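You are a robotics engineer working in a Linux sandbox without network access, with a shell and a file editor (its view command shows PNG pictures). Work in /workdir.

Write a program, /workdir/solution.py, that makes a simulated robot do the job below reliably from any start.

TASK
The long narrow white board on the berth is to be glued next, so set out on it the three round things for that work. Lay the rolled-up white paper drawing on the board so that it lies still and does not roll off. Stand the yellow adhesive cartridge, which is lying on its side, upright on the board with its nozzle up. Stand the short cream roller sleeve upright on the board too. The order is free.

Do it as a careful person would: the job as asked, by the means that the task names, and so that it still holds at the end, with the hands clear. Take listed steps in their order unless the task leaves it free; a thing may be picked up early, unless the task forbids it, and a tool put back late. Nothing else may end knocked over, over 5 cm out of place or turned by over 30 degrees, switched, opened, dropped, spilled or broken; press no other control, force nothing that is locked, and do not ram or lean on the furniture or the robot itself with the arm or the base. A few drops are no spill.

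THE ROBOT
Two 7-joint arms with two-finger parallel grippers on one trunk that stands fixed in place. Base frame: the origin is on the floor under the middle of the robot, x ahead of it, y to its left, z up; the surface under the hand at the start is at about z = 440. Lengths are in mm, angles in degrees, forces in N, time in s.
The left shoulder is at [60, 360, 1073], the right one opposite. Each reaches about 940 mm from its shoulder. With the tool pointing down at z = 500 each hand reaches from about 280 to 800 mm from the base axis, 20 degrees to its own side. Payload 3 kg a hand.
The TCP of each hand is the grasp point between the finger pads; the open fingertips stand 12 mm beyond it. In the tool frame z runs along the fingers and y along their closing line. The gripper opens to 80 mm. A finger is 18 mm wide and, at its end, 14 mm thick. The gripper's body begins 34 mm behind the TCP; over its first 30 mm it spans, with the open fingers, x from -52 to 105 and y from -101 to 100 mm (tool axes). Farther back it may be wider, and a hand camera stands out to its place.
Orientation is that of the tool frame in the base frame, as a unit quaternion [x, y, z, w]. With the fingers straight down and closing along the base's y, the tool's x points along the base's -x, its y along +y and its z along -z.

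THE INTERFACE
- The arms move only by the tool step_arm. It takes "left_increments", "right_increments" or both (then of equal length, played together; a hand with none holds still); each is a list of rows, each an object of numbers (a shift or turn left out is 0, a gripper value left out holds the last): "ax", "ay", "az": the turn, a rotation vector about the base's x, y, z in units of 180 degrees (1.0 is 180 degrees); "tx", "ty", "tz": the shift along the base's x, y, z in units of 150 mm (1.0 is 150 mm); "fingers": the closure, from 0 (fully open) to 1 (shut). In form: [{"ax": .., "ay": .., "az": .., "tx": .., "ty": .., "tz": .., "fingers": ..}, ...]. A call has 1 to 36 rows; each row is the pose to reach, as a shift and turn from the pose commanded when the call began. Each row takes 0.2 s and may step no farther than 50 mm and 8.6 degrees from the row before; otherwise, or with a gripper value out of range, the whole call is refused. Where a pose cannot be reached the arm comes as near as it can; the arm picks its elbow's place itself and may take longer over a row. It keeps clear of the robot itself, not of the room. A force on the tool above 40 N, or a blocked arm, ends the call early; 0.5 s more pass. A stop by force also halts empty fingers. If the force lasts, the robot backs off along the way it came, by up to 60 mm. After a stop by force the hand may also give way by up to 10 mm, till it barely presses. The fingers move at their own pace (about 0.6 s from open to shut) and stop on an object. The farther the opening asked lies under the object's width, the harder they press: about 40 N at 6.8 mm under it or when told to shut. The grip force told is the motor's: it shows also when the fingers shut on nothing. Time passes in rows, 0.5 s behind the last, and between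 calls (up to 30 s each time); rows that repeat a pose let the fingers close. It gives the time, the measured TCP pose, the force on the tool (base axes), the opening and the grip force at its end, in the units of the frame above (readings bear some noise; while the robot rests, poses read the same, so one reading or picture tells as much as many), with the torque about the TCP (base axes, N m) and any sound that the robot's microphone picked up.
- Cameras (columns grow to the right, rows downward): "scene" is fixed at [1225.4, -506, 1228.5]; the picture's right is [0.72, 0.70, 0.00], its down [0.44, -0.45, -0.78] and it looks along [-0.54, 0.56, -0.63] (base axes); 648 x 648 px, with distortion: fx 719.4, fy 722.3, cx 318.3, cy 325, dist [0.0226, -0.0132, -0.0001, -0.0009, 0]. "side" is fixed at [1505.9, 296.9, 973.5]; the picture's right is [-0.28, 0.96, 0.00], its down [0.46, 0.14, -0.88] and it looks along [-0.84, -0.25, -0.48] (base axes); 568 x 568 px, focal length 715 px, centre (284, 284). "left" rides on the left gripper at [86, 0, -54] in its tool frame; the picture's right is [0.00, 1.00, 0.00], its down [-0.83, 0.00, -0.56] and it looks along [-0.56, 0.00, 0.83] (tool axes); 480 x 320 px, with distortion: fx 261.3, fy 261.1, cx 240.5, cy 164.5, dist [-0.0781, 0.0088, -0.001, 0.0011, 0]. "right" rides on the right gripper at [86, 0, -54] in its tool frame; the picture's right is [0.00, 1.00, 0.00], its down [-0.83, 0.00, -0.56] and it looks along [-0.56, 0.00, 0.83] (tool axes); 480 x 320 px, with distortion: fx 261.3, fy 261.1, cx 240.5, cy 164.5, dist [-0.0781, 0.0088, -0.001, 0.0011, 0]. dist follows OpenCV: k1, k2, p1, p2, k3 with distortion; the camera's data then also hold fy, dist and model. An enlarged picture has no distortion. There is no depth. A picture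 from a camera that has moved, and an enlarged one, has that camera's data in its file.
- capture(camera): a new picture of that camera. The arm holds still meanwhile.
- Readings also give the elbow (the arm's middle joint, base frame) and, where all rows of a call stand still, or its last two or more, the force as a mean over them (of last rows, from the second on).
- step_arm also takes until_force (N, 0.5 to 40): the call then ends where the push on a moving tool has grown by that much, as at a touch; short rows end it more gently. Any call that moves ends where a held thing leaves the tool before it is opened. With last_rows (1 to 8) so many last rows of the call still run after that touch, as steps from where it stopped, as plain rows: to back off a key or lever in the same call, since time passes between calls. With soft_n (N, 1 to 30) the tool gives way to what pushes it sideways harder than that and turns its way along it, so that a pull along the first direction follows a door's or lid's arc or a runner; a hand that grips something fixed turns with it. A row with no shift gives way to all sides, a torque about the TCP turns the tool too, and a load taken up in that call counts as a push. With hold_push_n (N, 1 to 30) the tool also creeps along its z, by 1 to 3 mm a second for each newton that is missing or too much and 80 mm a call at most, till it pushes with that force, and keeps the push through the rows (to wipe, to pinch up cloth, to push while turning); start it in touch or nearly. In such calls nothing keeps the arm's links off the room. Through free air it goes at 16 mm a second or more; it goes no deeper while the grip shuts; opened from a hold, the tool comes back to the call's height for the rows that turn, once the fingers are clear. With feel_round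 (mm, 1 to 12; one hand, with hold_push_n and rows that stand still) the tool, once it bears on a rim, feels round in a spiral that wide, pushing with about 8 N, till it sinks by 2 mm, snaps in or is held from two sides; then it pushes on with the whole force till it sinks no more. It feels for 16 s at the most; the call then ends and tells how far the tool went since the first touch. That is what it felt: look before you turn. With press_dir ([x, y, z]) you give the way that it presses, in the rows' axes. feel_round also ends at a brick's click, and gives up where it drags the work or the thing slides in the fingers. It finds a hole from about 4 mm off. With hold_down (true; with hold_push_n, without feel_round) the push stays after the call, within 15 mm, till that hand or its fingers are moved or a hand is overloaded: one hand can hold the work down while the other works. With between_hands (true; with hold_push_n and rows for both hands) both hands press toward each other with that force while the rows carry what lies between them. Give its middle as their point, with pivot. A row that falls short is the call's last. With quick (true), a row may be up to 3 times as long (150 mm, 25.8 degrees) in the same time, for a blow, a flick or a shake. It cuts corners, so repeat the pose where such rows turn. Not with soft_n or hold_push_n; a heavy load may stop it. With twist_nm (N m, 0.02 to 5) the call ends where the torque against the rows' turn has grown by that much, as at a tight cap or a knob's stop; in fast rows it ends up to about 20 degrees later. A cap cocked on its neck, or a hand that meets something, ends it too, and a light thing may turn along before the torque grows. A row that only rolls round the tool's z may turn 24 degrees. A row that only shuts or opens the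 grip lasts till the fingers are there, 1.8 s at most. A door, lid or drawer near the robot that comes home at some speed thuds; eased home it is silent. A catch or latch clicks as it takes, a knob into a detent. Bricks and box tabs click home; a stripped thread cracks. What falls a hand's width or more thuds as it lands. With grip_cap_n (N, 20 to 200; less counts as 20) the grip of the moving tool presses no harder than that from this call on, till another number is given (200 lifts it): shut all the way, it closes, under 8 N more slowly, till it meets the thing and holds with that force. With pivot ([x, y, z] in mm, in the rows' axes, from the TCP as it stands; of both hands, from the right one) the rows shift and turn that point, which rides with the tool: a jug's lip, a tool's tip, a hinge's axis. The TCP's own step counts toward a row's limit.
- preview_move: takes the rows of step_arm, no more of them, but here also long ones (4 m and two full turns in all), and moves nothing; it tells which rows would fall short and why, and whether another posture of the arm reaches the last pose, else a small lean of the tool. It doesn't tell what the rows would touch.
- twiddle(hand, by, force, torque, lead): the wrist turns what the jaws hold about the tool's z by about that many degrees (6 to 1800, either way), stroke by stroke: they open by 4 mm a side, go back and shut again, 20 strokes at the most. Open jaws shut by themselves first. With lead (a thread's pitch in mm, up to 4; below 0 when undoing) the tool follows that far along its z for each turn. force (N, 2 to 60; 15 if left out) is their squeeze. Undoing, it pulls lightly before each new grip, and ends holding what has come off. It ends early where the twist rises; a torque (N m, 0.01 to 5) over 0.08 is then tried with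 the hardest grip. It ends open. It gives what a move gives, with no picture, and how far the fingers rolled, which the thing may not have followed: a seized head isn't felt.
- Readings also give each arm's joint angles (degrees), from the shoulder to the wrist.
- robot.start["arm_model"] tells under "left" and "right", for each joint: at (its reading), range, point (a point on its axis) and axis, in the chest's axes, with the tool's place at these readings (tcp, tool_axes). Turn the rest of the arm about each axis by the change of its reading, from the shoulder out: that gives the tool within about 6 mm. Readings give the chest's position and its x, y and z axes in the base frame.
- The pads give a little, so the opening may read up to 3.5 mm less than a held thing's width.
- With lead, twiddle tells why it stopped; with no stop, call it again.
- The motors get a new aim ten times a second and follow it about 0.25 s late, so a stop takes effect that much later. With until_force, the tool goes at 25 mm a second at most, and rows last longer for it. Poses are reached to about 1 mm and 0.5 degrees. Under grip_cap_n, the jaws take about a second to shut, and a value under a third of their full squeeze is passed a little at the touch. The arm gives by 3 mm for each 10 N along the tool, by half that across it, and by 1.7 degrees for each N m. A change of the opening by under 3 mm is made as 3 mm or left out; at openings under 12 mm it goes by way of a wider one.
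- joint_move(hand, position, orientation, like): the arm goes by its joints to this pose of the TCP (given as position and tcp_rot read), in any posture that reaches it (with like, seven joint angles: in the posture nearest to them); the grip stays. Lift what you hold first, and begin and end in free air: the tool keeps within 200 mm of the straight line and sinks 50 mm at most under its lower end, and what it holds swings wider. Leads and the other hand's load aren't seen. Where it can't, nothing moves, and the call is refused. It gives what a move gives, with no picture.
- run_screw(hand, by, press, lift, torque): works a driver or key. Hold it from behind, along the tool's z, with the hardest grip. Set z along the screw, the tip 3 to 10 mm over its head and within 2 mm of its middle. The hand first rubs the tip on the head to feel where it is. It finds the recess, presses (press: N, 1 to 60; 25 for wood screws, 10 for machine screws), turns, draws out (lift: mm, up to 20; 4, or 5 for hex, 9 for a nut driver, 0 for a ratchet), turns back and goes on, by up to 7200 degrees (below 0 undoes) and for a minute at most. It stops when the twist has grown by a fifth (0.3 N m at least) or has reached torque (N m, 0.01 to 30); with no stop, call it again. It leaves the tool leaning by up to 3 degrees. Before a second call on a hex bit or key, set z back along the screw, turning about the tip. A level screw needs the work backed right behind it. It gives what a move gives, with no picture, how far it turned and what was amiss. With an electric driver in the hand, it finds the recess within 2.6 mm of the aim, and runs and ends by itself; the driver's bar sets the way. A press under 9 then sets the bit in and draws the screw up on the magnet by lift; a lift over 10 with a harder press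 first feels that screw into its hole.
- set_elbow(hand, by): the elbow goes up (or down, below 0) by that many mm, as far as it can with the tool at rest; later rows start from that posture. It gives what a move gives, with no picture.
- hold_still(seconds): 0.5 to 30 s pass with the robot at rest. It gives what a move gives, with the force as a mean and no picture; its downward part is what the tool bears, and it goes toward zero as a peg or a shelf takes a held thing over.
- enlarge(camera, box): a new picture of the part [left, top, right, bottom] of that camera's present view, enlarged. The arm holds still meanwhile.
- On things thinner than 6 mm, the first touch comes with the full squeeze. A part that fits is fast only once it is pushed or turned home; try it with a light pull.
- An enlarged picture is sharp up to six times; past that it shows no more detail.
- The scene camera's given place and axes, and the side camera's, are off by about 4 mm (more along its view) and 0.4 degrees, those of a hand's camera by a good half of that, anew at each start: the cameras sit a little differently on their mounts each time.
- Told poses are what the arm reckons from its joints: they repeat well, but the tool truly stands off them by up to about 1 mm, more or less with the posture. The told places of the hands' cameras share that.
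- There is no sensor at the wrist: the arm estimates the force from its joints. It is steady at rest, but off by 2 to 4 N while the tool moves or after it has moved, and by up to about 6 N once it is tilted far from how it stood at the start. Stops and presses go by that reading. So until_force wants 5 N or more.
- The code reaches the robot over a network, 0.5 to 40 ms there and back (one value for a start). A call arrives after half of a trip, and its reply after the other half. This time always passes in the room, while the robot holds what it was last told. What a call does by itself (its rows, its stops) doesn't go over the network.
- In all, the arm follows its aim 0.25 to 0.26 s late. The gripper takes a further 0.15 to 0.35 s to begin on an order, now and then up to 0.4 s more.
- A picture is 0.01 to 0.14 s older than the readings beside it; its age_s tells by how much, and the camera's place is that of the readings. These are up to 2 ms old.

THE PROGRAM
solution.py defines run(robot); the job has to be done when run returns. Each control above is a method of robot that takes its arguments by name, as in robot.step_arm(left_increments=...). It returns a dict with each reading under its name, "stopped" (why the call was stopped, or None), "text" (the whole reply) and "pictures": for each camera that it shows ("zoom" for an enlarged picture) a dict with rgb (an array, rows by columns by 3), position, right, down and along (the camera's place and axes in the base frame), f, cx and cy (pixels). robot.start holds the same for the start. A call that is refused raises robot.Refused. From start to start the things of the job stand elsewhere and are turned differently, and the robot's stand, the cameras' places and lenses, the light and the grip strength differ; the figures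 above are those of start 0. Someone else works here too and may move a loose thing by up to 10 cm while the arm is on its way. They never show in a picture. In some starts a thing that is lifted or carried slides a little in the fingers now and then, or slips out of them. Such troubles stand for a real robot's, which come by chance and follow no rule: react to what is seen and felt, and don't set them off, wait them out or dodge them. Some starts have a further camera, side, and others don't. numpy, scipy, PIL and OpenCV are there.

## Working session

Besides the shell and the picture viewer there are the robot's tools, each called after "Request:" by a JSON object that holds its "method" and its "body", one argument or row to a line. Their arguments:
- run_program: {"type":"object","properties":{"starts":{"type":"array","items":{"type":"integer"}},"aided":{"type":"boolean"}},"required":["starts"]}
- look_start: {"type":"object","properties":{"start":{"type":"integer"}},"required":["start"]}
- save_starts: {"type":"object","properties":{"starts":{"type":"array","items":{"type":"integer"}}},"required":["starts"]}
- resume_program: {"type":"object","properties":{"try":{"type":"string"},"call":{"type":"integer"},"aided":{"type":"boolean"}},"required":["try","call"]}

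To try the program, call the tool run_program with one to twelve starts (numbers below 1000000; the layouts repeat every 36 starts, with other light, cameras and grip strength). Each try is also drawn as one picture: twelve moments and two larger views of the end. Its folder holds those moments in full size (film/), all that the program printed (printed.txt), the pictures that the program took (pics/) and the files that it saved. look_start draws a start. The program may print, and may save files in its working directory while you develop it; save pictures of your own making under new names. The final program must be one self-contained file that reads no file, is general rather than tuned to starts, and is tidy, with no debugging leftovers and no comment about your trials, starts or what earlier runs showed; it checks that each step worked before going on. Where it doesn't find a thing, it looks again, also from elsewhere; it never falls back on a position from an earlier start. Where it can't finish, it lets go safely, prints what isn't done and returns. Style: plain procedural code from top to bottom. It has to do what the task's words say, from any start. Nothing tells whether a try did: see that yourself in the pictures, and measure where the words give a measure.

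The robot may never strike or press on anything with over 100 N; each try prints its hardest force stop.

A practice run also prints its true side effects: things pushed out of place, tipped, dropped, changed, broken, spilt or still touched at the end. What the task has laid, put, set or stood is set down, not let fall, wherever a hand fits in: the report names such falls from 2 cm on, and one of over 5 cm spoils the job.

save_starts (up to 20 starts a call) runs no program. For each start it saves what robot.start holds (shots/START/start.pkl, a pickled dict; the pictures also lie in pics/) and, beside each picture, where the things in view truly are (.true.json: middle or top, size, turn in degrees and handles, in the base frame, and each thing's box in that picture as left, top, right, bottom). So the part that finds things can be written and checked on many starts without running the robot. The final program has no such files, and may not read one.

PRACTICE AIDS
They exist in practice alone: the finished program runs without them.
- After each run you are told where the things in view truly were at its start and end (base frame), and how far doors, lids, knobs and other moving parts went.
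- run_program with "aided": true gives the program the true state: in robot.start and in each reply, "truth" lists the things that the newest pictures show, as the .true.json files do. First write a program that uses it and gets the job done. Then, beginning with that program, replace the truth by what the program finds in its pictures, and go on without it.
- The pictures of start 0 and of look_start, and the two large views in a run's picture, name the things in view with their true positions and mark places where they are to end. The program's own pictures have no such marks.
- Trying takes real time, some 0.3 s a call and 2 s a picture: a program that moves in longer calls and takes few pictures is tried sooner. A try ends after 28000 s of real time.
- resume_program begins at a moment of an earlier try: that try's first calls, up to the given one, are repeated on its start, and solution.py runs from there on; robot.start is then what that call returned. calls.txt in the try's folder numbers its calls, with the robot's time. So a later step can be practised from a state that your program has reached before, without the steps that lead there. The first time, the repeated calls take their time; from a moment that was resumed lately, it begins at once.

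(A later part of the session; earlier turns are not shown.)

```bash
cd /workdir && cat src/c_room.py src/e_act.py
```

```text
# ---------------------------------------------------------------- what is in the way

GRID_CORNER, GRID_STEP, GRID_SHAPE = np.array([50.0, -750.0, BERTH_Z + 4]), 10.0, (105, 175, 70)


def cord_map(view):
    """Two maps: nearness to a thin dark line, and whether such a line could be seen there."""
    light, free = view['maps'][..., 2], view['maps'][..., 3]
    behind = cv2.morphologyEx(light, cv2.MORPH_CLOSE, np.ones((15, 15)))
    line = (behind - light > 0.55) & (light < -0.8) & (view['maps'][..., 0] < 0.15) & (free > 0)
    line &= ~ndimage.binary_dilation(ndimage.binary_erosion(line, np.ones((8, 8))), np.ones((17, 17)))
    distance = cv2.distanceTransform((~line).astype(np.uint8), cv2.DIST_L2, 3)
    return np.dstack([1 / (1 + (distance / 7) ** 2), ramp(behind, -1.1, -0.4) * free]).astype(np.float32), line


def cord_points(rows, lengths):
    """Points of cords that leave the berth at x, y toward a yaw and hang with a given radius of bend."""
    bend = np.abs(rows[:, 3:]) + 1e-3
    run, rise = bend * np.arcsinh(lengths / bend), np.hypot(bend, np.maximum(lengths, 0)) - bend
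    foot = np.c_[rows[:, :2], np.full(len(rows), BERTH_Z + 3)]
    return foot[:, None] + run[..., None] * direction(rows[:, 2])[:, None] + rise[..., None] * UP


def find_cord(views):
    """Points along a cord that hangs down to the berth; none if no such cord shows."""
    maps, lines = zip(*[cord_map(view) for view in views])

    def agreement(points):
        near, seen = np.stack([sample(view, points, image) for view, image in zip(views, maps)], axis=1)
        return ((near * seen).sum(axis=0) / (seen.sum(axis=0) + 1.5)) ** 2

    def cost(rows):
        return ramp(rows[:, 3], 240, 500) - agreement(cord_points(rows, np.linspace(-20, 520, 28))).mean(axis=1)

    feet = np.vstack([cast(view, np.argwhere(line)[::5, ::-1], BERTH_Z + 3) for view, line in zip(views, lines)
                      if line.any()] + [np.array([[500.0, 0.0, BERTH_Z]])])
    feet = np.unique(np.round(feet[in_workspace(feet), :2] / 16), axis=0) * 16
    feet = feet[np.argsort(-agreement(np.c_[feet, np.full(len(feet), BERTH_Z + 3)]))[:200]]
    rows = np.array([(*foot, yaw, bend) for foot in feet
                     for yaw in np.radians(np.arange(0, 360, 10)) for bend in (120, 200)])
    values = np.concatenate([cost(part) for part in np.array_split(rows, 10)])
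    row, value = min((minimise(cost, rows[index], [15, 15, 0.1, 30], rounds=10) for index in np.argsort(values)[:6]),
                     key=lambda fit: fit[1])
    return cord_points(row[None], np.arange(-40, 1000, 5.0))[0] if value < -0.1 else np.zeros((0, 3))


def clutter_map(view):
    """Three maps: not the bare berth, dark, and seen."""
    s = np.moveaxis(view['maps'], 2, 0)
    dark = ramp(s[2], -0.6, -1.0)
    coloured = ramp(np.maximum(np.abs(s[0]), np.abs(s[1])), 0.22, 0.35)
    box = np.ones((5, 5))
    return np.dstack([cv2.dilate(np.maximum(dark, coloured), box), cv2.dilate(dark, box),
                      s[3] * (1 - is_yellow(s))]).astype(np.float32)


def distance_grid(filled):
    if not filled.any():
        return np.full(GRID_SHAPE, 1000.0, np.float32)
    return (ndimage.distance_transform_edt(~filled) * GRID_STEP).astype(np.float32)


def map_room(job, views):
    """Distance grids for the hanging cord and for whatever no picture shows to be bare berth.

    Clutter is taken to reach 70 mm up, and 130 mm where it is dark like the crate.
    """
    job['cord'] = find_cord(views)
    cells = np.round((job['cord'] - GRID_CORNER) / GRID_STEP).astype(int)
    filled = np.zeros(GRID_SHAPE, bool)
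    filled[tuple(cells[((cells >= 0) & (cells < GRID_SHAPE)).all(axis=1)].T)] = True
    job['cord grid'] = distance_grid(filled)

    points = GRID_CORNER + GRID_STEP * np.moveaxis(np.indices((*GRID_SHAPE[:2], 13), np.float32), 0, -1)
    odd, dark, seen = np.zeros((3, *points.shape[:-1]))
    for view in views:
        values = sample(view, points, clutter_map(view))
        odd, dark, seen = odd + values[0] * values[2], dark + values[1] * values[2], seen + values[2]
    clutter = (np.where(points[..., 2] < BERTH_Z + 70, odd, dark) > 0.7 * seen) & (seen > 1.5)
    clutter &= ndimage.maximum_filter(clutter[..., :3].any(axis=2), 5)[..., None]
    along, across = on_board(job['board'], points)
    clutter &= (np.abs(along) > BOARD_LENGTH / 2 + 10) | (np.abs(across) > BOARD_WIDTH / 2 + 30)
    for pose in job['things'].values():
        clutter &= thing_gap(pose, points) > 14
    filled = np.zeros(GRID_SHAPE, bool)
    filled[..., :13] = clutter
    job['clutter grid'] = distance_grid(filled)


def grid_gap(grid, points):
    cells = np.moveaxis((points - GRID_CORNER) / GRID_STEP, -1, 0)
    return ndimage.map_coordinates(grid, cells, order=1, mode='nearest') - 3


def box_gap(*beyond):
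    """Distance to a box, from how far points lie beyond each pair of its faces."""
    return np.sqrt(sum(np.maximum(part, 0) ** 2 for part in beyond)) + np.minimum(np.maximum.reduce(beyond), 0)


def ground_gap(board, points):
    along, across = on_board(board, points)
    return np.minimum(points[..., 2] - BERTH_Z, box_gap(np.abs(along) - BOARD_LENGTH / 2,
                                                        np.abs(across) - BOARD_WIDTH / 2, points[..., 2] - BOARD_Z))


def thing_gap(pose, points):
    offset, shape = points - pose['centre'], SHAPES[pose['name']]
    along = dot(offset, pose['axis'])
    return box_gap(np.abs(along) - shape['half'],
                   np.sqrt(np.maximum(dot(offset, offset) - along ** 2, 0)) - shape['radius'])


def robot_gap(job, hand, points):
    """Distance to the other arm and to the plate that the arms stand on."""
    gap = box_gap(points[..., 0] - 170, np.abs(points[..., 1]) - 480, np.abs(points[..., 2] - 710) - 30)
    other = HANDS[hand == 'right']
    place, frame = pose_of(job, other)
    centres, radii = arm_balls(job['arms'][other], joints_of(job, other)[None])
    for centre, radius in [(place - 80 * frame[:, 2], 110.0), *zip(centres[0, 1:], radii[1:] + 10)]:
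        gap = np.minimum(gap, np.linalg.norm(points - centre, axis=-1) - radius)
    return gap


def crowding(job, hand, centres, radii, skip=None):
    """A cost for sets of balls: 0 with room to spare, 1 to 3 at a touch. The thing named in skip is left out."""
    def worst(gaps, wanted):
        return lack((gaps - radii).min(axis=-1), wanted)

    cost = 2 * worst(grid_gap(job['cord grid'], centres), 35) + worst(grid_gap(job['clutter grid'], centres), 18)
    for name, pose in job['things'].items():
        if name != skip:
            cost += 3 * worst(thing_gap(pose, centres), 35)
    return cost + 2 * worst(robot_gap(job, hand, centres), 40)


# ---------------------------------------------------------------- moving

LOOKOUT = dict(left=np.array([380.0, 300.0, 830.0]), right=np.array([420.0, -120.0, 820.0]))
REST = dict(left=np.array([370.0, 330.0, 1000.0]), right=np.array([420.0, -140.0, 950.0]))


def send(job, hand, places, frames, opening=None, **options):
    """One call of step_arm through these poses; True if nothing stopped it."""
    place, frame = pose_of(job, hand)
    steps = np.hstack([(places - place) / 150, turn_between(frame, frames) / np.pi])
    fingers = {} if opening is None else {'fingers': float(1 - opening / 80)}
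    rows = [dict(zip(('tx', 'ty', 'tz', 'ax', 'ay', 'az'), map(float, step)), **fingers) for step in steps]
    job['reading'] = job['robot'].step_arm(**{hand + '_increments': rows}, **options)
    return not job['reading']['stopped']


def follow(job, hand, places, frames, pace=30.0, **options):
    """Go from the present pose through these ones in rows of a given length; True on arrival."""
    place, frame = pose_of(job, hand)
    places, frames = np.vstack([place, places]), np.concatenate([frame[None], frames])
    turns = turn_between(frames[:-1], frames[1:])
    efforts = np.maximum(np.linalg.norm(np.diff(places, axis=0), axis=1) / pace,
                         np.degrees(np.linalg.norm(turns, axis=1)) / min(pace / 4, 7.0)) + 1e-6
    marks = np.r_[0, np.cumsum(efforts)]
    times = np.linspace(0, marks[-1], int(marks[-1]) + 2)[1:]
    leg = np.clip(np.searchsorted(marks, times) - 1, 0, len(turns) - 1)
    share = ((times - marks[leg]) / efforts[leg])[:, None]
    places, frames = places[leg] + share * (places[leg + 1] - places[leg]), turn(share * turns[leg]) @ frames[leg]
    for part in np.array_split(np.arange(len(times)), len(times) // 25 + 1):
        if not send(job, hand, places[part], frames[part], **options):
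            return False
        place, frame = pose_of(job, hand)
        if (np.linalg.norm(place - places[part[-1]]) > 8
                or np.linalg.norm(turn_between(frame, frames[part[-1]])) > np.radians(3)):
            return False
    return True


def move(job, hand, place, frame, pace=20.0, **options):
    return follow(job, hand, place[None], frame[None], pace, **options)


def shift(job, hand, by, pace=20.0, **options):
    place, frame = pose_of(job, hand)
    return move(job, hand, place + by, frame, pace, **options)


def set_fingers(job, hand, opening, **options):
    place, frame = pose_of(job, hand)
    send(job, hand, np.tile(place, (3, 1)), np.tile(frame, (3, 1, 1)), opening, **options)


def travel(job, goals, **options):
    """Go by the best route to the hover of one of these goals; gives that goal, or None."""
    best = None
    for goal in goals:
        if best is None or goal['cost'] + 1.2 < best[0]:
            places, frames, cost = plan_route(job, goal)
            if cost < 8 and (best is None or goal['cost'] + cost < best[0]):
                best = goal['cost'] + cost, goal, places, frames
    if best is None:
        return None
    _, goal, places, frames = best
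    return goal if follow(job, goal['hand'], places[1:], frames[1:], 22.0 if job['held'] else 32.0, **options) else None


def park(job, hand):
    if np.linalg.norm(pose_of(job, hand)[0] - REST[hand]) > 20:
        travel(job, [dict(hand=hand, place=REST[hand], frame=tool_frame(0, 12), hover=0.0, cost=0.0)])


# ---------------------------------------------------------------- looking

def take_views(job, *hands, fixed=True):
    """New pictures from these hands' cameras and from the fixed ones."""
    cameras = [camera for camera in job['robot'].start['pictures'] if camera not in HANDS and fixed]
    return [make_view(job, camera, job['robot'].capture(camera=camera)['pictures'][camera])
            for camera in [*hands, *cameras]]


def look_at(job, point):
    """Aim a hand's camera at a point, from over the known part of the berth; gives the new views."""
    anchors = [pose['centre'] for pose in job['things'].values()] + [board_end(job), job['board']['centre']]
    frames = np.array([tool_frame(yaw, lean) for yaw in range(-90, 91, 30) for lean in range(-15, 46, 15)])
    goals = []
    for hand in HANDS:
        spots = [np.r_[(LOOKOUT[hand] + share * (anchor - LOOKOUT[hand]))[:2], height]
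                 for anchor in anchors for share in (0.0, 0.4, 0.8) for height in (760, 820)]
        places, turned = np.repeat(spots, len(frames), axis=0), np.tile(frames, (len(spots), 1, 1))
        sight = point - places - turned @ [86, 0, -54]
        cost = (8 * (1 - dot(unit(sight), turned @ unit(np.array([-0.42, 0, 0.9]))))
                + (np.linalg.norm(sight, axis=1) / 500) ** 2
                + 0.1 * np.linalg.norm(turn_between(tool_frame(0, 10), turned), axis=1))
        near = np.argsort(cost)[:200]
        cost = cost[near] + pose_cost(job, hand, places[near], turned[near], [0.0])
        best = near[np.argmin(cost)]
        goals.append(dict(hand=hand, place=places[best], frame=turned[best], hover=0.0, cost=cost.min()))
    goal = min(goals, key=lambda goal: goal['cost'])
    park(job, HANDS[goal['hand'] == 'right'])
    travel(job, [goal])
    return take_views(job, goal['hand'], fixed=False)


def board_end(job):
    """A point of the board close to its end at the robot."""
    return job['board']['centre'] - 0.45 * BOARD_LENGTH * job['board']['axis']


def locate(job, name, views):
    """Bring what is known of a thing up to date with new views; gives its pose if they show it."""
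    known = job['things'].get(name)
    found = [search(job, views, name)]
    if known:
        found.append(refine(job, views, name, known['standing'], known['row']))
    found = [pose for pose in found if pose and pose['match'] > SURE]
    if found:
        best = max(found, key=lambda pose: pose['match'] - 0.06 * bool(known and has_moved(known, pose, 20)))
        job['things'][name] = refine(job, views, name, best['standing'], best['row'], 3.0)
        return job['things'][name]
    if known and match(views, name, known['centre'][None], known['axis'][None], prior=0.8)[0] < 0.5:
        del job['things'][name]
    return None


def has_moved(before, after, limit):
    slant = np.linalg.norm(np.cross(before['axis'], after['axis']))
    return max(np.linalg.norm(after['centre'] - before['centre']), slant * SHAPES[after['name']]['half']) > limit


def take_stock(job, views):
    """Fit the board, the things and the room to these views; False if they show no board."""
    board = search(job, views, 'board')
    if board is None or board['match'] < 0.45:
        return False
    job['board'], job['things'] = board, {}
    for name in SHAPES:
        locate(job, name, views)
    map_room(job, views)
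    return True


def survey(job):
    """Draw the hands back, find everything roughly, and then look closer; False if there is no board."""
    views = [make_view(job, hand, job['robot'].start['pictures'][hand]) for hand in HANDS]
    for lean in (5, 30, -20):
        for hand in reversed(HANDS):
            move(job, hand, LOOKOUT[hand], tool_frame(0, lean + 15 * (hand == 'right')), 25.0)
        views += take_views(job, *HANDS)
        if take_stock(job, views):
            break
    else:
        return False
    views = [view for view in views[2:] if view['camera'] in HANDS] + look_at(job, board_end(job))
    if job['things']:
        views += look_at(job, np.mean([pose['centre'] for pose in job['things'].values()], axis=0))
    take_stock(job, views + take_views(job))
    return True


def look_for(job, name):
    """Look for a thing round the place where it was last, further and further off, until it shows."""
    board, views = job['board'], take_views(job, *HANDS)
    near = job['last seen'].get(name, (board_end(job) + board['centre']) / 2)
    across = np.cross(UP, board['axis'])
    for along, side in ((0, 0), (0, -1), (0, 1), (-1, -0.5), (1, -0.5), (-1, -1.5), (1, -1.5), (1, 1)):
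        if locate(job, name, views):
            return True
        views += look_at(job, np.r_[(near + 220 * (along * board['axis'] + side * across))[:2], BERTH_Z])
    return locate(job, name, views) is not None


def is_set_out(job, name):
    pose, shape = job['things'].get(name), SHAPES[name]
    if pose is None or pose['standing'] != shape['stands']:
        return False
    ends = pose['centre'] + np.outer([-1, 1], pose['axis']) * shape['half'] * (not shape['stands'])
    along, across = on_board(job['board'], ends)
    return bool(np.abs(along).max() < BOARD_LENGTH / 2 - shape['radius'] * shape['stands']
                and np.abs(across).max() < BOARD_WIDTH / 2 - shape['radius'])


def fit_hold(job, hand):
    """Look how the thing lies between the pads, where it can have swung and slid; gives the match."""
    hold, (place, frame), views = job['held'], pose_of(job, hand), take_views(job, hand, fixed=False)

    def holds(rows):
        swung = turn(rows[:, :1] * [0, 1, 0])
        axes = swung @ hold['axis']
        return swung @ hold['centre'] + rows[:, 1:2] * axes + rows[:, 2:3] * np.cross([0, 1, 0], axes), axes

    def agreement(rows, fine=None):
        centres, axes = holds(rows)
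        centres = centres + rows[:, 3:] * [0, 1, 0]
        return match(views, hold['name'], place + centres @ frame.T, axes @ frame.T, fine)

    row = np.zeros(4)
    for fine, spread in ((None, [0.2, 12, 4, 1.5]), (3.0, [0.06, 4, 3, 1.5]), (1.2, [0.03, 2, 1.5, 0.7])):
        row, _ = minimise(lambda rows: np.abs(rows) @ [0.1, 0.001, 0.002, 0.002] - agreement(rows, fine), row, spread)
    value = agreement(row[None])[0]
    if value > 0.5:
        centres, axes = holds(row[None])
        job['held'] = dict(name=hold['name'], centre=centres[0], axis=axes[0])
    return value


# ---------------------------------------------------------------- picking up and setting down

def still_holds(job, hand):
    least, most = HELD_WIDTH[job['held']['name']]
    return least < opening_of(job, hand) < most


def let_go(job, hand, name):
    """Open by a little, let the thing settle, open further and draw the hand back."""
    job['held'] = None
    if HELD_WIDTH[name][0] < opening_of(job, hand) < HELD_WIDTH[name][1]:
        set_fingers(job, hand, 2 * SHAPES[name]['radius'] + 4)
    set_fingers(job, hand, max(open_for(name), min(opening_of(job, hand) + 6, 80)))
    shift(job, hand, -90 * pose_of(job, hand)[1][:, 2], 12.0)


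def pick_up(job, name):
    """Take a thing, looking at it twice on the way in; gives the hand that holds it, or None."""
    grasps, planned = choose_grasps(job, name), job['things'][name]
    if not grasps:
        return None
    hand = grasps[0]['hand']
    park(job, HANDS[hand == 'right'])
    grasp = travel(job, [grasp for grasp in grasps if grasp['hand'] == hand], opening=open_for(name))
    if grasp is None:
        job['failed grasps'].append((grasps[0]['place'], grasps[0]['frame']))
        return None
    hold, frame = grasp['hold'], grasp['frame']
    for back, limit in ((130, 22), (55, 12)):
        if back < 130:
            move(job, hand, place - back * frame[:, 2], frame, 12.0)
        pose = locate(job, name, take_views(job, hand, fixed=False))
        if pose is None or pose['standing'] != planned['standing'] or has_moved(planned, pose, limit):
            shift(job, hand, (back - 130) * frame[:, 2])
            return None
        planned, sign = pose, np.sign(dot(pose['axis'], frame @ hold['axis']))
        place, frame = aligned(hold, pose['centre'], sign * pose['axis'], frame)
    if not follow(job, hand, place - np.outer([42, 0], frame[:, 2]), np.array([frame, frame]), 5.0, until_force=7):
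        move(job, hand, place, frame, 5.0, until_force=5)
    if np.linalg.norm(pose_of(job, hand)[0] - place) < 6:
        set_fingers(job, hand, 0.0, grip_cap_n=SQUEEZE[name])
        job['held'] = dict(name=name, centre=hold['centre'], axis=sign * hold['axis'])
        if still_holds(job, hand):
            del job['things'][name]
            return hand
    job['failed grasps'].append((place, frame))
    let_go(job, hand, name)
    return None


def touch_down(job, hand, place, frame):
    """Lower the held thing until it bears, at about the given pose; True if it does."""
    for _ in range(3):
        before = pose_of(job, hand)[0][2]
        if move(job, hand, place - 14 * UP, frame, 2.5, until_force=5) or not still_holds(job, hand):
            return False
        height = pose_of(job, hand)[0][2]
        if height < place[2] + 2 or before - height < 1.5:
            break
    return True


def held_pose(job, hand):
    place, frame = pose_of(job, hand)
    return place + frame @ job['held']['centre'], frame @ job['held']['axis']


def put_down(job, hand):
    """Carry the held thing to the board and set it down by touch; True once it is released there."""
    name, goal = job['held']['name'], None
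    shift(job, hand, LIFT * UP, 8.0)
    for _ in range(6):
        if not still_holds(job, hand):
            return False
        fit_hold(job, hand)
        if goal:
            place, frame = aligned(job['held'], goal['centre'], goal['axis'], goal['frame'])
        if not goal or max(np.linalg.norm(place - goal['place']), 90 * np.linalg.norm(turn_between(frame, goal['frame']))) > 18:
            goal = travel(job, choose_placings(job, hand))
            continue
        if move(job, hand, place + 12 * UP, frame, 8.0) and touch_down(job, hand, place, frame):
            fit_hold(job, hand)
            centre, axis = held_pose(job, hand)
            if dot(axis, goal['axis']) > np.cos(np.radians(5)) and centre[2] < goal['centre'][2] + 10:
                row = np.r_[centre[:2], np.arctan2(axis[1], axis[0]), 0.0]
                job['things'][name] = resting_pose(job, name, SHAPES[name]['stands'], row)
                let_go(job, hand, name)
                return True
        if still_holds(job, hand):
            follow(job, hand, place + np.array([12 * UP, goal['hover']]), np.array([frame, frame]), 8.0)
    return False


def set_out(job, name):
    """One attempt at a thing; afterwards the hand is empty."""
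    job['last seen'][name] = job['things'][name]['centre']
    hand = pick_up(job, name)
    if hand is None:
        return
    if not put_down(job, hand):
        if still_holds(job, hand):
            shift(job, hand, -250 * UP, 5.0, until_force=7)
        job['last seen'][name] = pose_of(job, hand)[0]
        let_go(job, hand, name)
    check_things(job)


def check_things(job):
    """Let things come to rest, then see where each of them is."""
    job['reading'] = job['robot'].hold_still(seconds=1.5)
    views = take_views(job, *HANDS)
    for name in SHAPES:
        locate(job, name, views)


def run(robot):
    job = {'robot': robot, 'reading': robot.start, 'arms': {hand: read_arm(robot.start, hand) for hand in HANDS},
           'held': None, 'things': {}, 'last seen': {}, 'prospects': {}, 'failed grasps': []}
    if not survey(job):
        print('Not done: the board was not found, so nothing is set out.')
        return
    for name in job['things']:
        weigh_up(job, name)
    tries, checked = dict.fromkeys(SHAPES, 0), False
    while True:
        waiting = [name for name in SHAPES if not is_set_out(job, name) and tries[name] < 8]
        if waiting:
            name, checked = waiting[0], False
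            tries[name] += 1
            if name in job['things'] or look_for(job, name):
                if not is_set_out(job, name):
                    set_out(job, name)
            else:
                tries[name] += 3
        elif checked:
            break
        else:
            for hand in HANDS:
                park(job, hand)
            check_things(job)
            checked = True
    missing = [name for name in SHAPES if not is_set_out(job, name)]
    print('Not done: ' + ', '.join(missing) + ' not set out on the board.' if missing else 'All three are set out.')
```

```bash
cd /workdir && cat src/b_see.py
```

```text
# ---------------------------------------------------------------- pictures

def project(view, points):
    """Pixels of points; those behind or far beside the camera fall outside the picture."""
    axes = np.array([view['right'], view['down'], view['along']], np.float32)
    local = (points - view['position']).astype(np.float32) @ axes.T
    depth = np.maximum(local[..., 2], 1e-3)
    x, y = np.clip(local[..., 0] / depth, -9, 9), np.clip(local[..., 1] / depth, -9, 9)
    r = np.minimum(x * x + y * y, 2.0)
    k1, k2, p1, p2, k3 = (float(k) for k in view['dist'])
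    gain = 1 + r * (k1 + r * (k2 + r * k3))
    return np.stack([view['f'] * (x * gain + 2 * p1 * x * y + p2 * (r + 2 * x * x)) + view['cx'],
                     view['fy'] * (y * gain + 2 * p2 * x * y + p1 * (r + 2 * y * y)) + view['cy']],
                    axis=-1).astype(np.float32)


def cast(view, pixels, height):
    """Where the rays through pixels meet a level plane (very far off if they miss it)."""
    matrix = np.array([[view['f'], 0, view['cx']], [0, view['fy'], view['cy']], [0, 0, 1]])
    flat = cv2.undistortPoints(np.array(pixels, float).reshape(-1, 1, 2), matrix, view['dist'])[:, 0]
    rays = view['along'] + flat[:, :1] * view['right'] + flat[:, 1:] * view['down']
    return view['position'] + rays * ((height - view['position'][2]) / np.minimum(rays[:, 2:], -1e-3))


def sample(view, points, image=None):
    """Values of a picture's maps at points, with the channels first."""
    image = view['maps'] if image is None else image
    pixels = project(view, points).reshape(-1, 2)
    padded = np.vstack([pixels, np.zeros((-len(pixels) % 1024, 2), np.float32)]).reshape(-1, 1024, 2)
    values = cv2.remap(image, padded, None, cv2.INTER_LINEAR).reshape(padded.size // 2, -1)[:len(pixels)]
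    return np.ascontiguousarray(values.T).reshape(-1, *points.shape[:-1])


def pixel_size(view, point):
    return max(dot(point - view['position'], view['along']), 40.0) / view['f']


def blank_balls(view, mask, centres, radii):
    for centre, radius, pixel in zip(centres, radii, project(view, centres)):
        depth = dot(centre - view['position'], view['along'])
        if depth > radius and np.linalg.norm(centre - view['position']) < 2 * depth:
            cv2.circle(mask, (int(pixel[0]), int(pixel[1])), int(1.15 * radius * view['f'] / depth) + 2, 0, -1)


def robot_free(job, view):
    """1 where the picture is not covered by the robot."""
    free = np.ones(view['rgb'].shape[:2], np.uint8)
    for hand in HANDS:
        if hand != view['camera']:
            blank_balls(view, free, *whole_arm_balls(job, hand))
            continue
        place, frame = pose_of(job, hand)
        for side in (-1, 1):
            corners = np.array([(x, side * (opening_of(job, hand) / 2 + y), z) for x in (-11, 11) for y, z in
                                ((-2, 13), (17, 13), (-2, -12), (28, -22), (3, -36), (34, -36))])
            cv2.fillConvexPoly(free, cv2.convexHull(project(view, place + corners @ frame.T).astype(np.int32)), 0)
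    return free


def make_view(job, camera, picture):
    """A picture with four maps: red over green, green over blue, lightness (all against the berth) and free."""
    view = {key: np.array(picture[key], float) for key in ('position', 'right', 'down', 'along')}
    view.update(camera=camera, rgb=picture['rgb'], f=float(picture['f']), fy=float(picture.get('fy', picture['f'])),
                cx=float(picture['cx']), cy=float(picture['cy']), slack=6.0 if camera in HANDS else 12.0,
                dist=np.zeros(5) if picture.get('dist') is None else np.array(picture['dist'], float))
    rgb = view['rgb'].astype(np.float32)
    soft = np.log(cv2.GaussianBlur(rgb, (0, 0), 0.9) + 6)
    light = np.log(cv2.GaussianBlur(rgb.mean(axis=2), (0, 0), 0.6) + 6)
    maps = np.dstack([soft[..., 0] - soft[..., 1], soft[..., 1] - soft[..., 2], light, robot_free(job, view)])
    plain = (np.abs(maps[..., :2]).max(axis=2) < 0.2) & (light > np.log(80)) & (maps[..., 3] > 0)
    burnt = ramp(rgb.min(axis=2), 240, 254)
    neutral = np.median(maps[plain & (burnt == 0)], axis=0) if (plain & (burnt == 0)).sum() > 500 else [0, 0, 5.1]
    maps[..., :2] -= (1 - burnt[..., None]) * neutral[:2]
    maps[..., 2] -= neutral[2]
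    view['maps'] = maps.astype(np.float32)
    return view


def is_yellow(s):
    return ramp(s[1], 0.3, 0.6) * ramp(s[1] - s[0], 0.1, 0.35)


def is_red(s):
    return ramp(s[0], 0.3, 0.55) * ramp(s[0] - s[1], -0.1, 0.15)


def is_cream(s):
    return ramp(s[1], 0.05, 0.13) * ramp(s[1] - s[0], 0.02, 0.08) * ramp(s[1], 0.45, 0.33) * ramp(s[2], -1.8, -1.3)


def is_white(s):
    return ramp(np.hypot(s[0] + 0.02, s[1] + 0.01), 0.13, 0.05) * ramp(s[2], -1.5, -0.9)


def is_brown(s):
    return ramp(s[0], 0.06, 0.15) * ramp(s[1], 0.01, 0.08) * ramp(s[0], 0.5, 0.35) * ramp(s[1], 0.45, 0.3)


def contrast(inner, outer):
    step = np.sqrt(((inner[0] + inner[1] - outer[0] - outer[1]) / 0.1) ** 2 + ((inner[2] - outer[2]) / 0.12) ** 2)
    return step ** 2 / (1 + step ** 2)


# ---------------------------------------------------------------- how well a shape fits the pictures

def across_edge(view, points, tangents, centres, reach):
    """Samples inside and outside a convex outline, at mixed distances so that the fit peaks smoothly."""
    out = unit(np.cross(tangents, points - view['position']))
    mixed = reach * np.sqrt(0.1 + 0.9 * (np.arange(points.shape[1]) * 0.382 % 1))
    out *= (np.sign(dot(out, points - centres[:, None])) * mixed)[..., None]
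    inner, outer = sample(view, points - out), sample(view, points + out)
    return inner, outer, inner[3] * outer[3]


def cylinder_clues(view, name, centres, axes, reach):
    """For many poses of a thing: a list of (share, agreement from 0 to 1, seen from 0 to 1)."""
    shape = SHAPES[name]
    radius, (low, high) = shape['radius'], shape['barrel']
    height = dot(view['position'] - centres, axes)[:, None]
    beside = view['position'] - centres - height * axes
    facing, axis = unit(beside)[:, None], axes[:, None]
    sideways = np.cross(axis, facing)
    graze = np.arccos(np.minimum(radius / np.linalg.norm(beside, axis=1, keepdims=True), 0.99))

    def radial(angle):
        return np.cos(angle)[..., None] * facing + np.sin(angle)[..., None] * sideways

    def skin(along, angle):
        along, angle = np.broadcast_arrays(along, angle)
        return centres[:, None] + along[..., None] * axis + radius * radial(angle)

    def flanks(stations):
        angles = graze * np.repeat([-1, 1], len(stations))
        return across_edge(view, skin(np.tile(stations, 2), angles), axis, centres, reach)

    stations = np.linspace(low + 6, high - 6, 16)
    sides = flanks(stations)
    fan, ends_at = np.tile(np.linspace(-0.75, 0.75, 8), 2), np.repeat([low, high], 8)
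    faces_us = (height - ends_at) * np.sign(ends_at) > 0
    angles = np.where(faces_us, np.pi + fan * (np.pi - graze), fan * graze)
    ends = across_edge(view, skin(ends_at, angles), radial(angles + np.pi / 2), centres, reach)
    body = sample(view, skin(np.repeat(stations[::3], 3), graze * np.tile([-0.5, 0.0, 0.5], 6)))
    around = graze * np.array([-0.55, -0.2, 0.2, 0.55])

    if name == 'sleeve':
        end = centres[:, None] + np.sign(height)[..., None] * high * axis
        bore = sample(view, end + np.linspace(-0.6, 0.6, 7)[:, None] * radius * sideways)
        shows = ramp((np.abs(height) - high) / np.linalg.norm(beside, axis=1, keepdims=True), 0.2, 0.5)
        hole = ramp(bore[2].max(axis=1) - bore[2][:, 1:-1].min(axis=1), 0.15, 0.6)[:, None]
        clues = [(share, ramp(is_cream(inner) - is_cream(outer), 0.0, 0.7), seen)
                 for share, (inner, outer, seen) in ((0.4, sides), (0.3, ends))]
        return clues + [(0.15, is_cream(body), body[3]), (0.15, hole, shows * bore[3].min(axis=1, keepdims=True))]
    if name == 'cartridge':
        clues = [(share, np.maximum(is_yellow(inner), is_red(inner)) * (1 - is_yellow(outer)), seen)
                 for share, (inner, outer, seen) in ((0.45, sides), (0.1, ends))]
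        clues.append((0.2, np.maximum(is_yellow(body), is_red(body)), body[3]))
        for share, edge, way in ((0.2, shape['band'][0], 1), (0.05, shape['band'][1], -1)):
            steps = way * min(reach, 9) * np.array([0.5, 1.0, 0.35, 0.75])
            red, yellow = sample(view, skin(edge + steps, around)), sample(view, skin(edge - steps, around))
            clues.append((share, is_red(red) * is_yellow(yellow), red[3] * yellow[3]))
        return clues
    beyond = flanks(np.array([low - 32, low - 24, low - 16, high + 16, high + 24, high + 32]))
    clues = [(0.45, is_white(sides[0]) * contrast(*sides[:2]), sides[2]), (0.1, contrast(*ends[:2]), ends[2]),
             (0.1, 1 - contrast(*beyond[:2]), beyond[2]), (0.08, is_white(body), body[3])]
    shifts = np.r_[-reach - 6, reach + 6, np.arange(-(reach // 4), reach // 4 + 1) * 3]
    band = np.stack([sample(view, skin(shape['band'] + shift, around)) for shift in shifts], axis=1)
    warmth = band[0] + band[1]
    stripe = ramp(warmth[2:].max(axis=0) - warmth[:2].max(axis=0), 0.03, 0.22)
    return clues + [(0.27, stripe * is_white(band[:, 0]) * is_white(band[:, 1]), band[3].min(axis=0))]


def board_clues(view, centres, axes, reach):
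    """The same for poses of the board: a white top with edges all round and brown sawn sides."""
    along, across = axes[:, None], np.cross(UP, axes)[:, None]
    clues = []
    for share, tangent, normal, length, width, count in ((0.33, along, across, BOARD_LENGTH, BOARD_WIDTH, 20),
                                                         (0.07, across, along, BOARD_WIDTH, BOARD_LENGTH, 4)):
        stations = ((np.arange(count) + 0.5) / count - 0.5)[:, None] * length
        for out in (normal, -normal):
            edge = centres[:, None] + stations * tangent + out * width / 2
            inner, outer, seen = across_edge(view, edge, tangent, centres, reach)
            shows = ramp(dot(unit(view['position'] - edge), out), 0.05, 0.2)
            side = sample(view, edge - UP * BOARD_THICKNESS / 2)
            agreement = contrast(inner, outer) * (1 - shows * (1 - 0.5 * is_brown(side) - 0.5 * is_brown(outer)))
            clues.append((share, is_white(inner) * agreement, seen))
    top = sample(view, centres[:, None] + np.linspace(-0.45, 0.45, 15)[:, None] * BOARD_LENGTH * along)
    return clues + [(0.2, is_white(top) * ramp(top[2], -1.3, -0.3), top[3])]


def match(views, name, centres, axes, fine=None, prior=0.28):
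    """Agreement of poses with the pictures, from 0 to 1; it tends to the prior where little is seen.

    Edges may be off by each camera's slack, or by about as many mm as fine says.
    """
    total, weight = np.zeros((2, len(centres)))
    for view in views:
        size = pixel_size(view, centres.mean(axis=0))
        reach = max(2.5 * size, fine) if fine else view['slack']
        clues = (board_clues(view, centres, axes, reach) if name == 'board'
                 else cylinder_clues(view, name, centres, axes, reach))
        trust = 1.0 if view['camera'] in HANDS else 0.6
        for share, agreement, seen in clues:
            total += trust * share * (agreement * seen).mean(axis=1)
            weight += trust * share * seen.mean(axis=1)
    return (total + 0.18 * prior) / (weight + 0.18)


# ---------------------------------------------------------------- finding the board and the things

SURE = 0.56                                      # a match above this is taken as a sighting


def in_workspace(points):
    return (points[:, 0] > 0) & (np.hypot(points[:, 0], points[:, 1]) < 1150)


def on_board(board, points):
    """Points along and across the board, from its middle."""
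    offset = points - board['centre']
    return dot(offset, board['axis']), dot(offset, np.cross(UP, board['axis']))


def support_height(board, points):
    along, across = on_board(board, points)
    return np.where((np.abs(along) < BOARD_LENGTH / 2) & (np.abs(across) < BOARD_WIDTH / 2), BOARD_Z, BERTH_Z)


def poses_from(job, name, standing, rows):
    """Poses at rest for rows of x, y, yaw and pitch; the board's axis points away from the robot."""
    centres = np.c_[rows[:, :2], np.full(len(rows), BOARD_Z)]
    if name == 'board':
        axes = direction(rows[:, 2])
        return centres, axes * np.where(dot(axes, centres) < 0, -1, 1)[:, None]
    shape = SHAPES[name]
    if standing:
        centres[:, 2] = support_height(job['board'], centres) + shape['half']
        return centres, np.tile(UP, (len(rows), 1))
    axes = direction(rows[:, 2], rows[:, 3])
    offsets = np.linspace(*shape['barrel'], 15)[:, None] * axes[:, None]
    ground = support_height(job['board'], centres[:, None] + offsets)
    centres[:, 2] = (ground - offsets[..., 2]).max(axis=1) + shape['radius'] * np.cos(rows[:, 3])
    return centres, axes


def resting_pose(job, name, standing, row):
    centres, axes = poses_from(job, name, standing, row[None])
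    return dict(name=name, standing=standing, row=row, centre=centres[0], axis=axes[0])


def refine(job, views, name, standing, row, fine=None):
    """The best pose at rest near a guess."""
    def cost(rows):
        slant = 0.25 * np.abs(rows[:, 3]) if name == 'roll' else 0.6 * np.abs(rows[:, 3])
        return slant - match(views, name, *poses_from(job, name, standing, rows), fine)

    spread = np.array([12, 12, 0.02, 0] if name == 'board' else [8, 8, 0, 0] if standing else [8, 8, 0.1, 0.06])
    row, _ = minimise(cost, row, spread * (0.35 if fine else 1.0), rounds=8 if fine else 6, count=100)
    pose = resting_pose(job, name, standing, row)
    return dict(pose, match=match(views, name, pose['centre'][None], pose['axis'][None])[0])


def board_guesses(view):
    """Rows for the board beside each long border between white and brown."""
    maps = np.moveaxis(view['maps'], 2, 0)
    brown = (is_brown(maps) > 0.5).astype(np.uint8)
    border = (cv2.dilate(brown, np.ones((3, 3))) > brown) & (maps[3] > 0) & (maps[2] > -0.8)
    lines = cv2.HoughLinesP(border.astype(np.uint8), 1, np.pi / 360, 35, minLineLength=60, maxLineGap=12)
    rows = []
    for line in [] if lines is None else lines[:40]:
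        ends = cast(view, line.reshape(2, 2), BOARD_Z)
        if in_workspace(ends).any():
            axis = unit(ends[1] - ends[0])
            away = np.cross(UP, axis) * np.sign(dot(np.cross(UP, axis), ends[0] - view['position']))
            rows += [np.r_[(ends.mean(axis=0) + away * BOARD_WIDTH / 2 + axis * slide)[:2],
                           np.arctan2(axis[1], axis[0]), 0.0] for slide in range(-300, 301, 100)]
    return [(False, row) for row in rows if in_workspace(row[None])[0]]


def thing_guesses(view, name):
    """Rows for a thing, lying and standing, at each patch of its colour (the roll: of its rubber band)."""
    maps, shape = np.moveaxis(view['maps'], 2, 0), SHAPES[name]
    middle = cast(view, [view['cx'], view['cy']], BERTH_Z)[0]
    size = min(pixel_size(view, middle), 2.5)
    if name == 'roll':
        warmth, box = maps[0] + maps[1], np.ones((int(14 / size) | 1,) * 2)
        around = cv2.morphologyEx(warmth, cv2.MORPH_OPEN, box)
        mask = (warmth - around > 0.1) & (np.abs(around + 0.04) < 0.1) & (maps[2] > -1.4) & (maps[0] > 0.04)
        limits = (25, 700)
    else:
        colour = is_yellow(maps) if name == 'cartridge' else is_cream(maps)
        mask = cv2.morphologyEx((colour > 0.5).astype(np.uint8), cv2.MORPH_OPEN, np.ones((int(8 / size) | 1,) * 2)) > 0
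        limits = (600, 40000) if name == 'cartridge' else (200, 12000)
    _, _, stats, middles = cv2.connectedComponentsWithStats((mask & (maps[3] > 0)).astype(np.uint8))
    guesses = []
    for index in 1 + np.argsort(-stats[1:, 4])[:40]:
        for ground in (BERTH_Z, BOARD_Z):
            spot = cast(view, middles[index], ground + shape['radius'] * (1.7 if name == 'roll' else 1.0))
            if not (in_workspace(spot)[0] and limits[0] < stats[index, 4] * pixel_size(view, spot[0]) ** 2 < limits[1]):
                continue
            slides = dict(roll=[-22], sleeve=[0], cartridge=[-20, 25, 65])[name]
            guesses += [(False, np.r_[(spot[0] + slide * direction(yaw))[:2], yaw, 0.0])
                        for yaw in np.radians(np.arange(0, 360, 10)) for slide in slides]
            if shape['stands']:
                guesses += [(True, np.r_[cast(view, middles[index], ground + share * shape['half'])[0, :2], 0.0, 0.0])
                            for share in (0.5, 0.75, 1.0, 1.25, 1.5)]
    return guesses


def slide_board(views, board):
    """The board's row, slid along itself until sharp cross edges lie at its ends and none between them."""
    step, half = 4.0, int(BOARD_LENGTH / 8)
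    stations = np.arange(-2 * half, 2 * half + 1) * step
    lanes = np.linspace(-0.35, 0.35, 5)[:, None, None] * BOARD_WIDTH * np.cross(UP, board['axis'])
    points = board['centre'] + stations[:, None] * board['axis'] + lanes
    value = np.zeros(2 * half + 1)
    for view in views:
        ahead, behind = sample(view, points + step * board['axis']), sample(view, points - step * board['axis'])
        edge = np.sort(contrast(ahead, behind) * ahead[3] * behind[3], axis=0)[1] ** 2
        ends = ndimage.gaussian_filter1d(ndimage.maximum_filter1d(edge, 3), view['slack'] / 8)
        inside = np.convolve(edge, np.ones(2 * half - 9), 'same')[half:-half]
        value += ends[:2 * half + 1] + ends[2 * half:] - 0.2 * inside
    return board['row'] + np.r_[stations[half + np.argmax(value)] * board['axis'][:2], 0, 0]


def search(job, views, name):
    """The best pose of the board or of a thing anywhere in these pictures, or None."""
    guesses = [guess for view in views
               for guess in (board_guesses(view) if name == 'board' else thing_guesses(view, name))]
    found = []
    for standing in (False, True):
        rows = np.array([row for stands, row in guesses if stands == standing]).reshape(-1, 4)
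        if len(rows):
            values = match(views, name, *poses_from(job, name, standing, rows))
            for _ in range(2 if standing else 4):
                best = rows[np.argmax(values)]
                if values.max() > 0.2:
                    pose = refine(job, views, name, standing, best)
                    found.append(refine(job, views, name, False, slide_board(views, pose), 3.0)
                                 if name == 'board' else pose)
                alike = (np.linalg.norm(rows[:, :2] - best[:2], axis=1) < 30) & (np.cos(rows[:, 2] - best[2]) > 0.9)
                values[alike] = -1
    return max(found, key=lambda pose: pose['match'], default=None)
```

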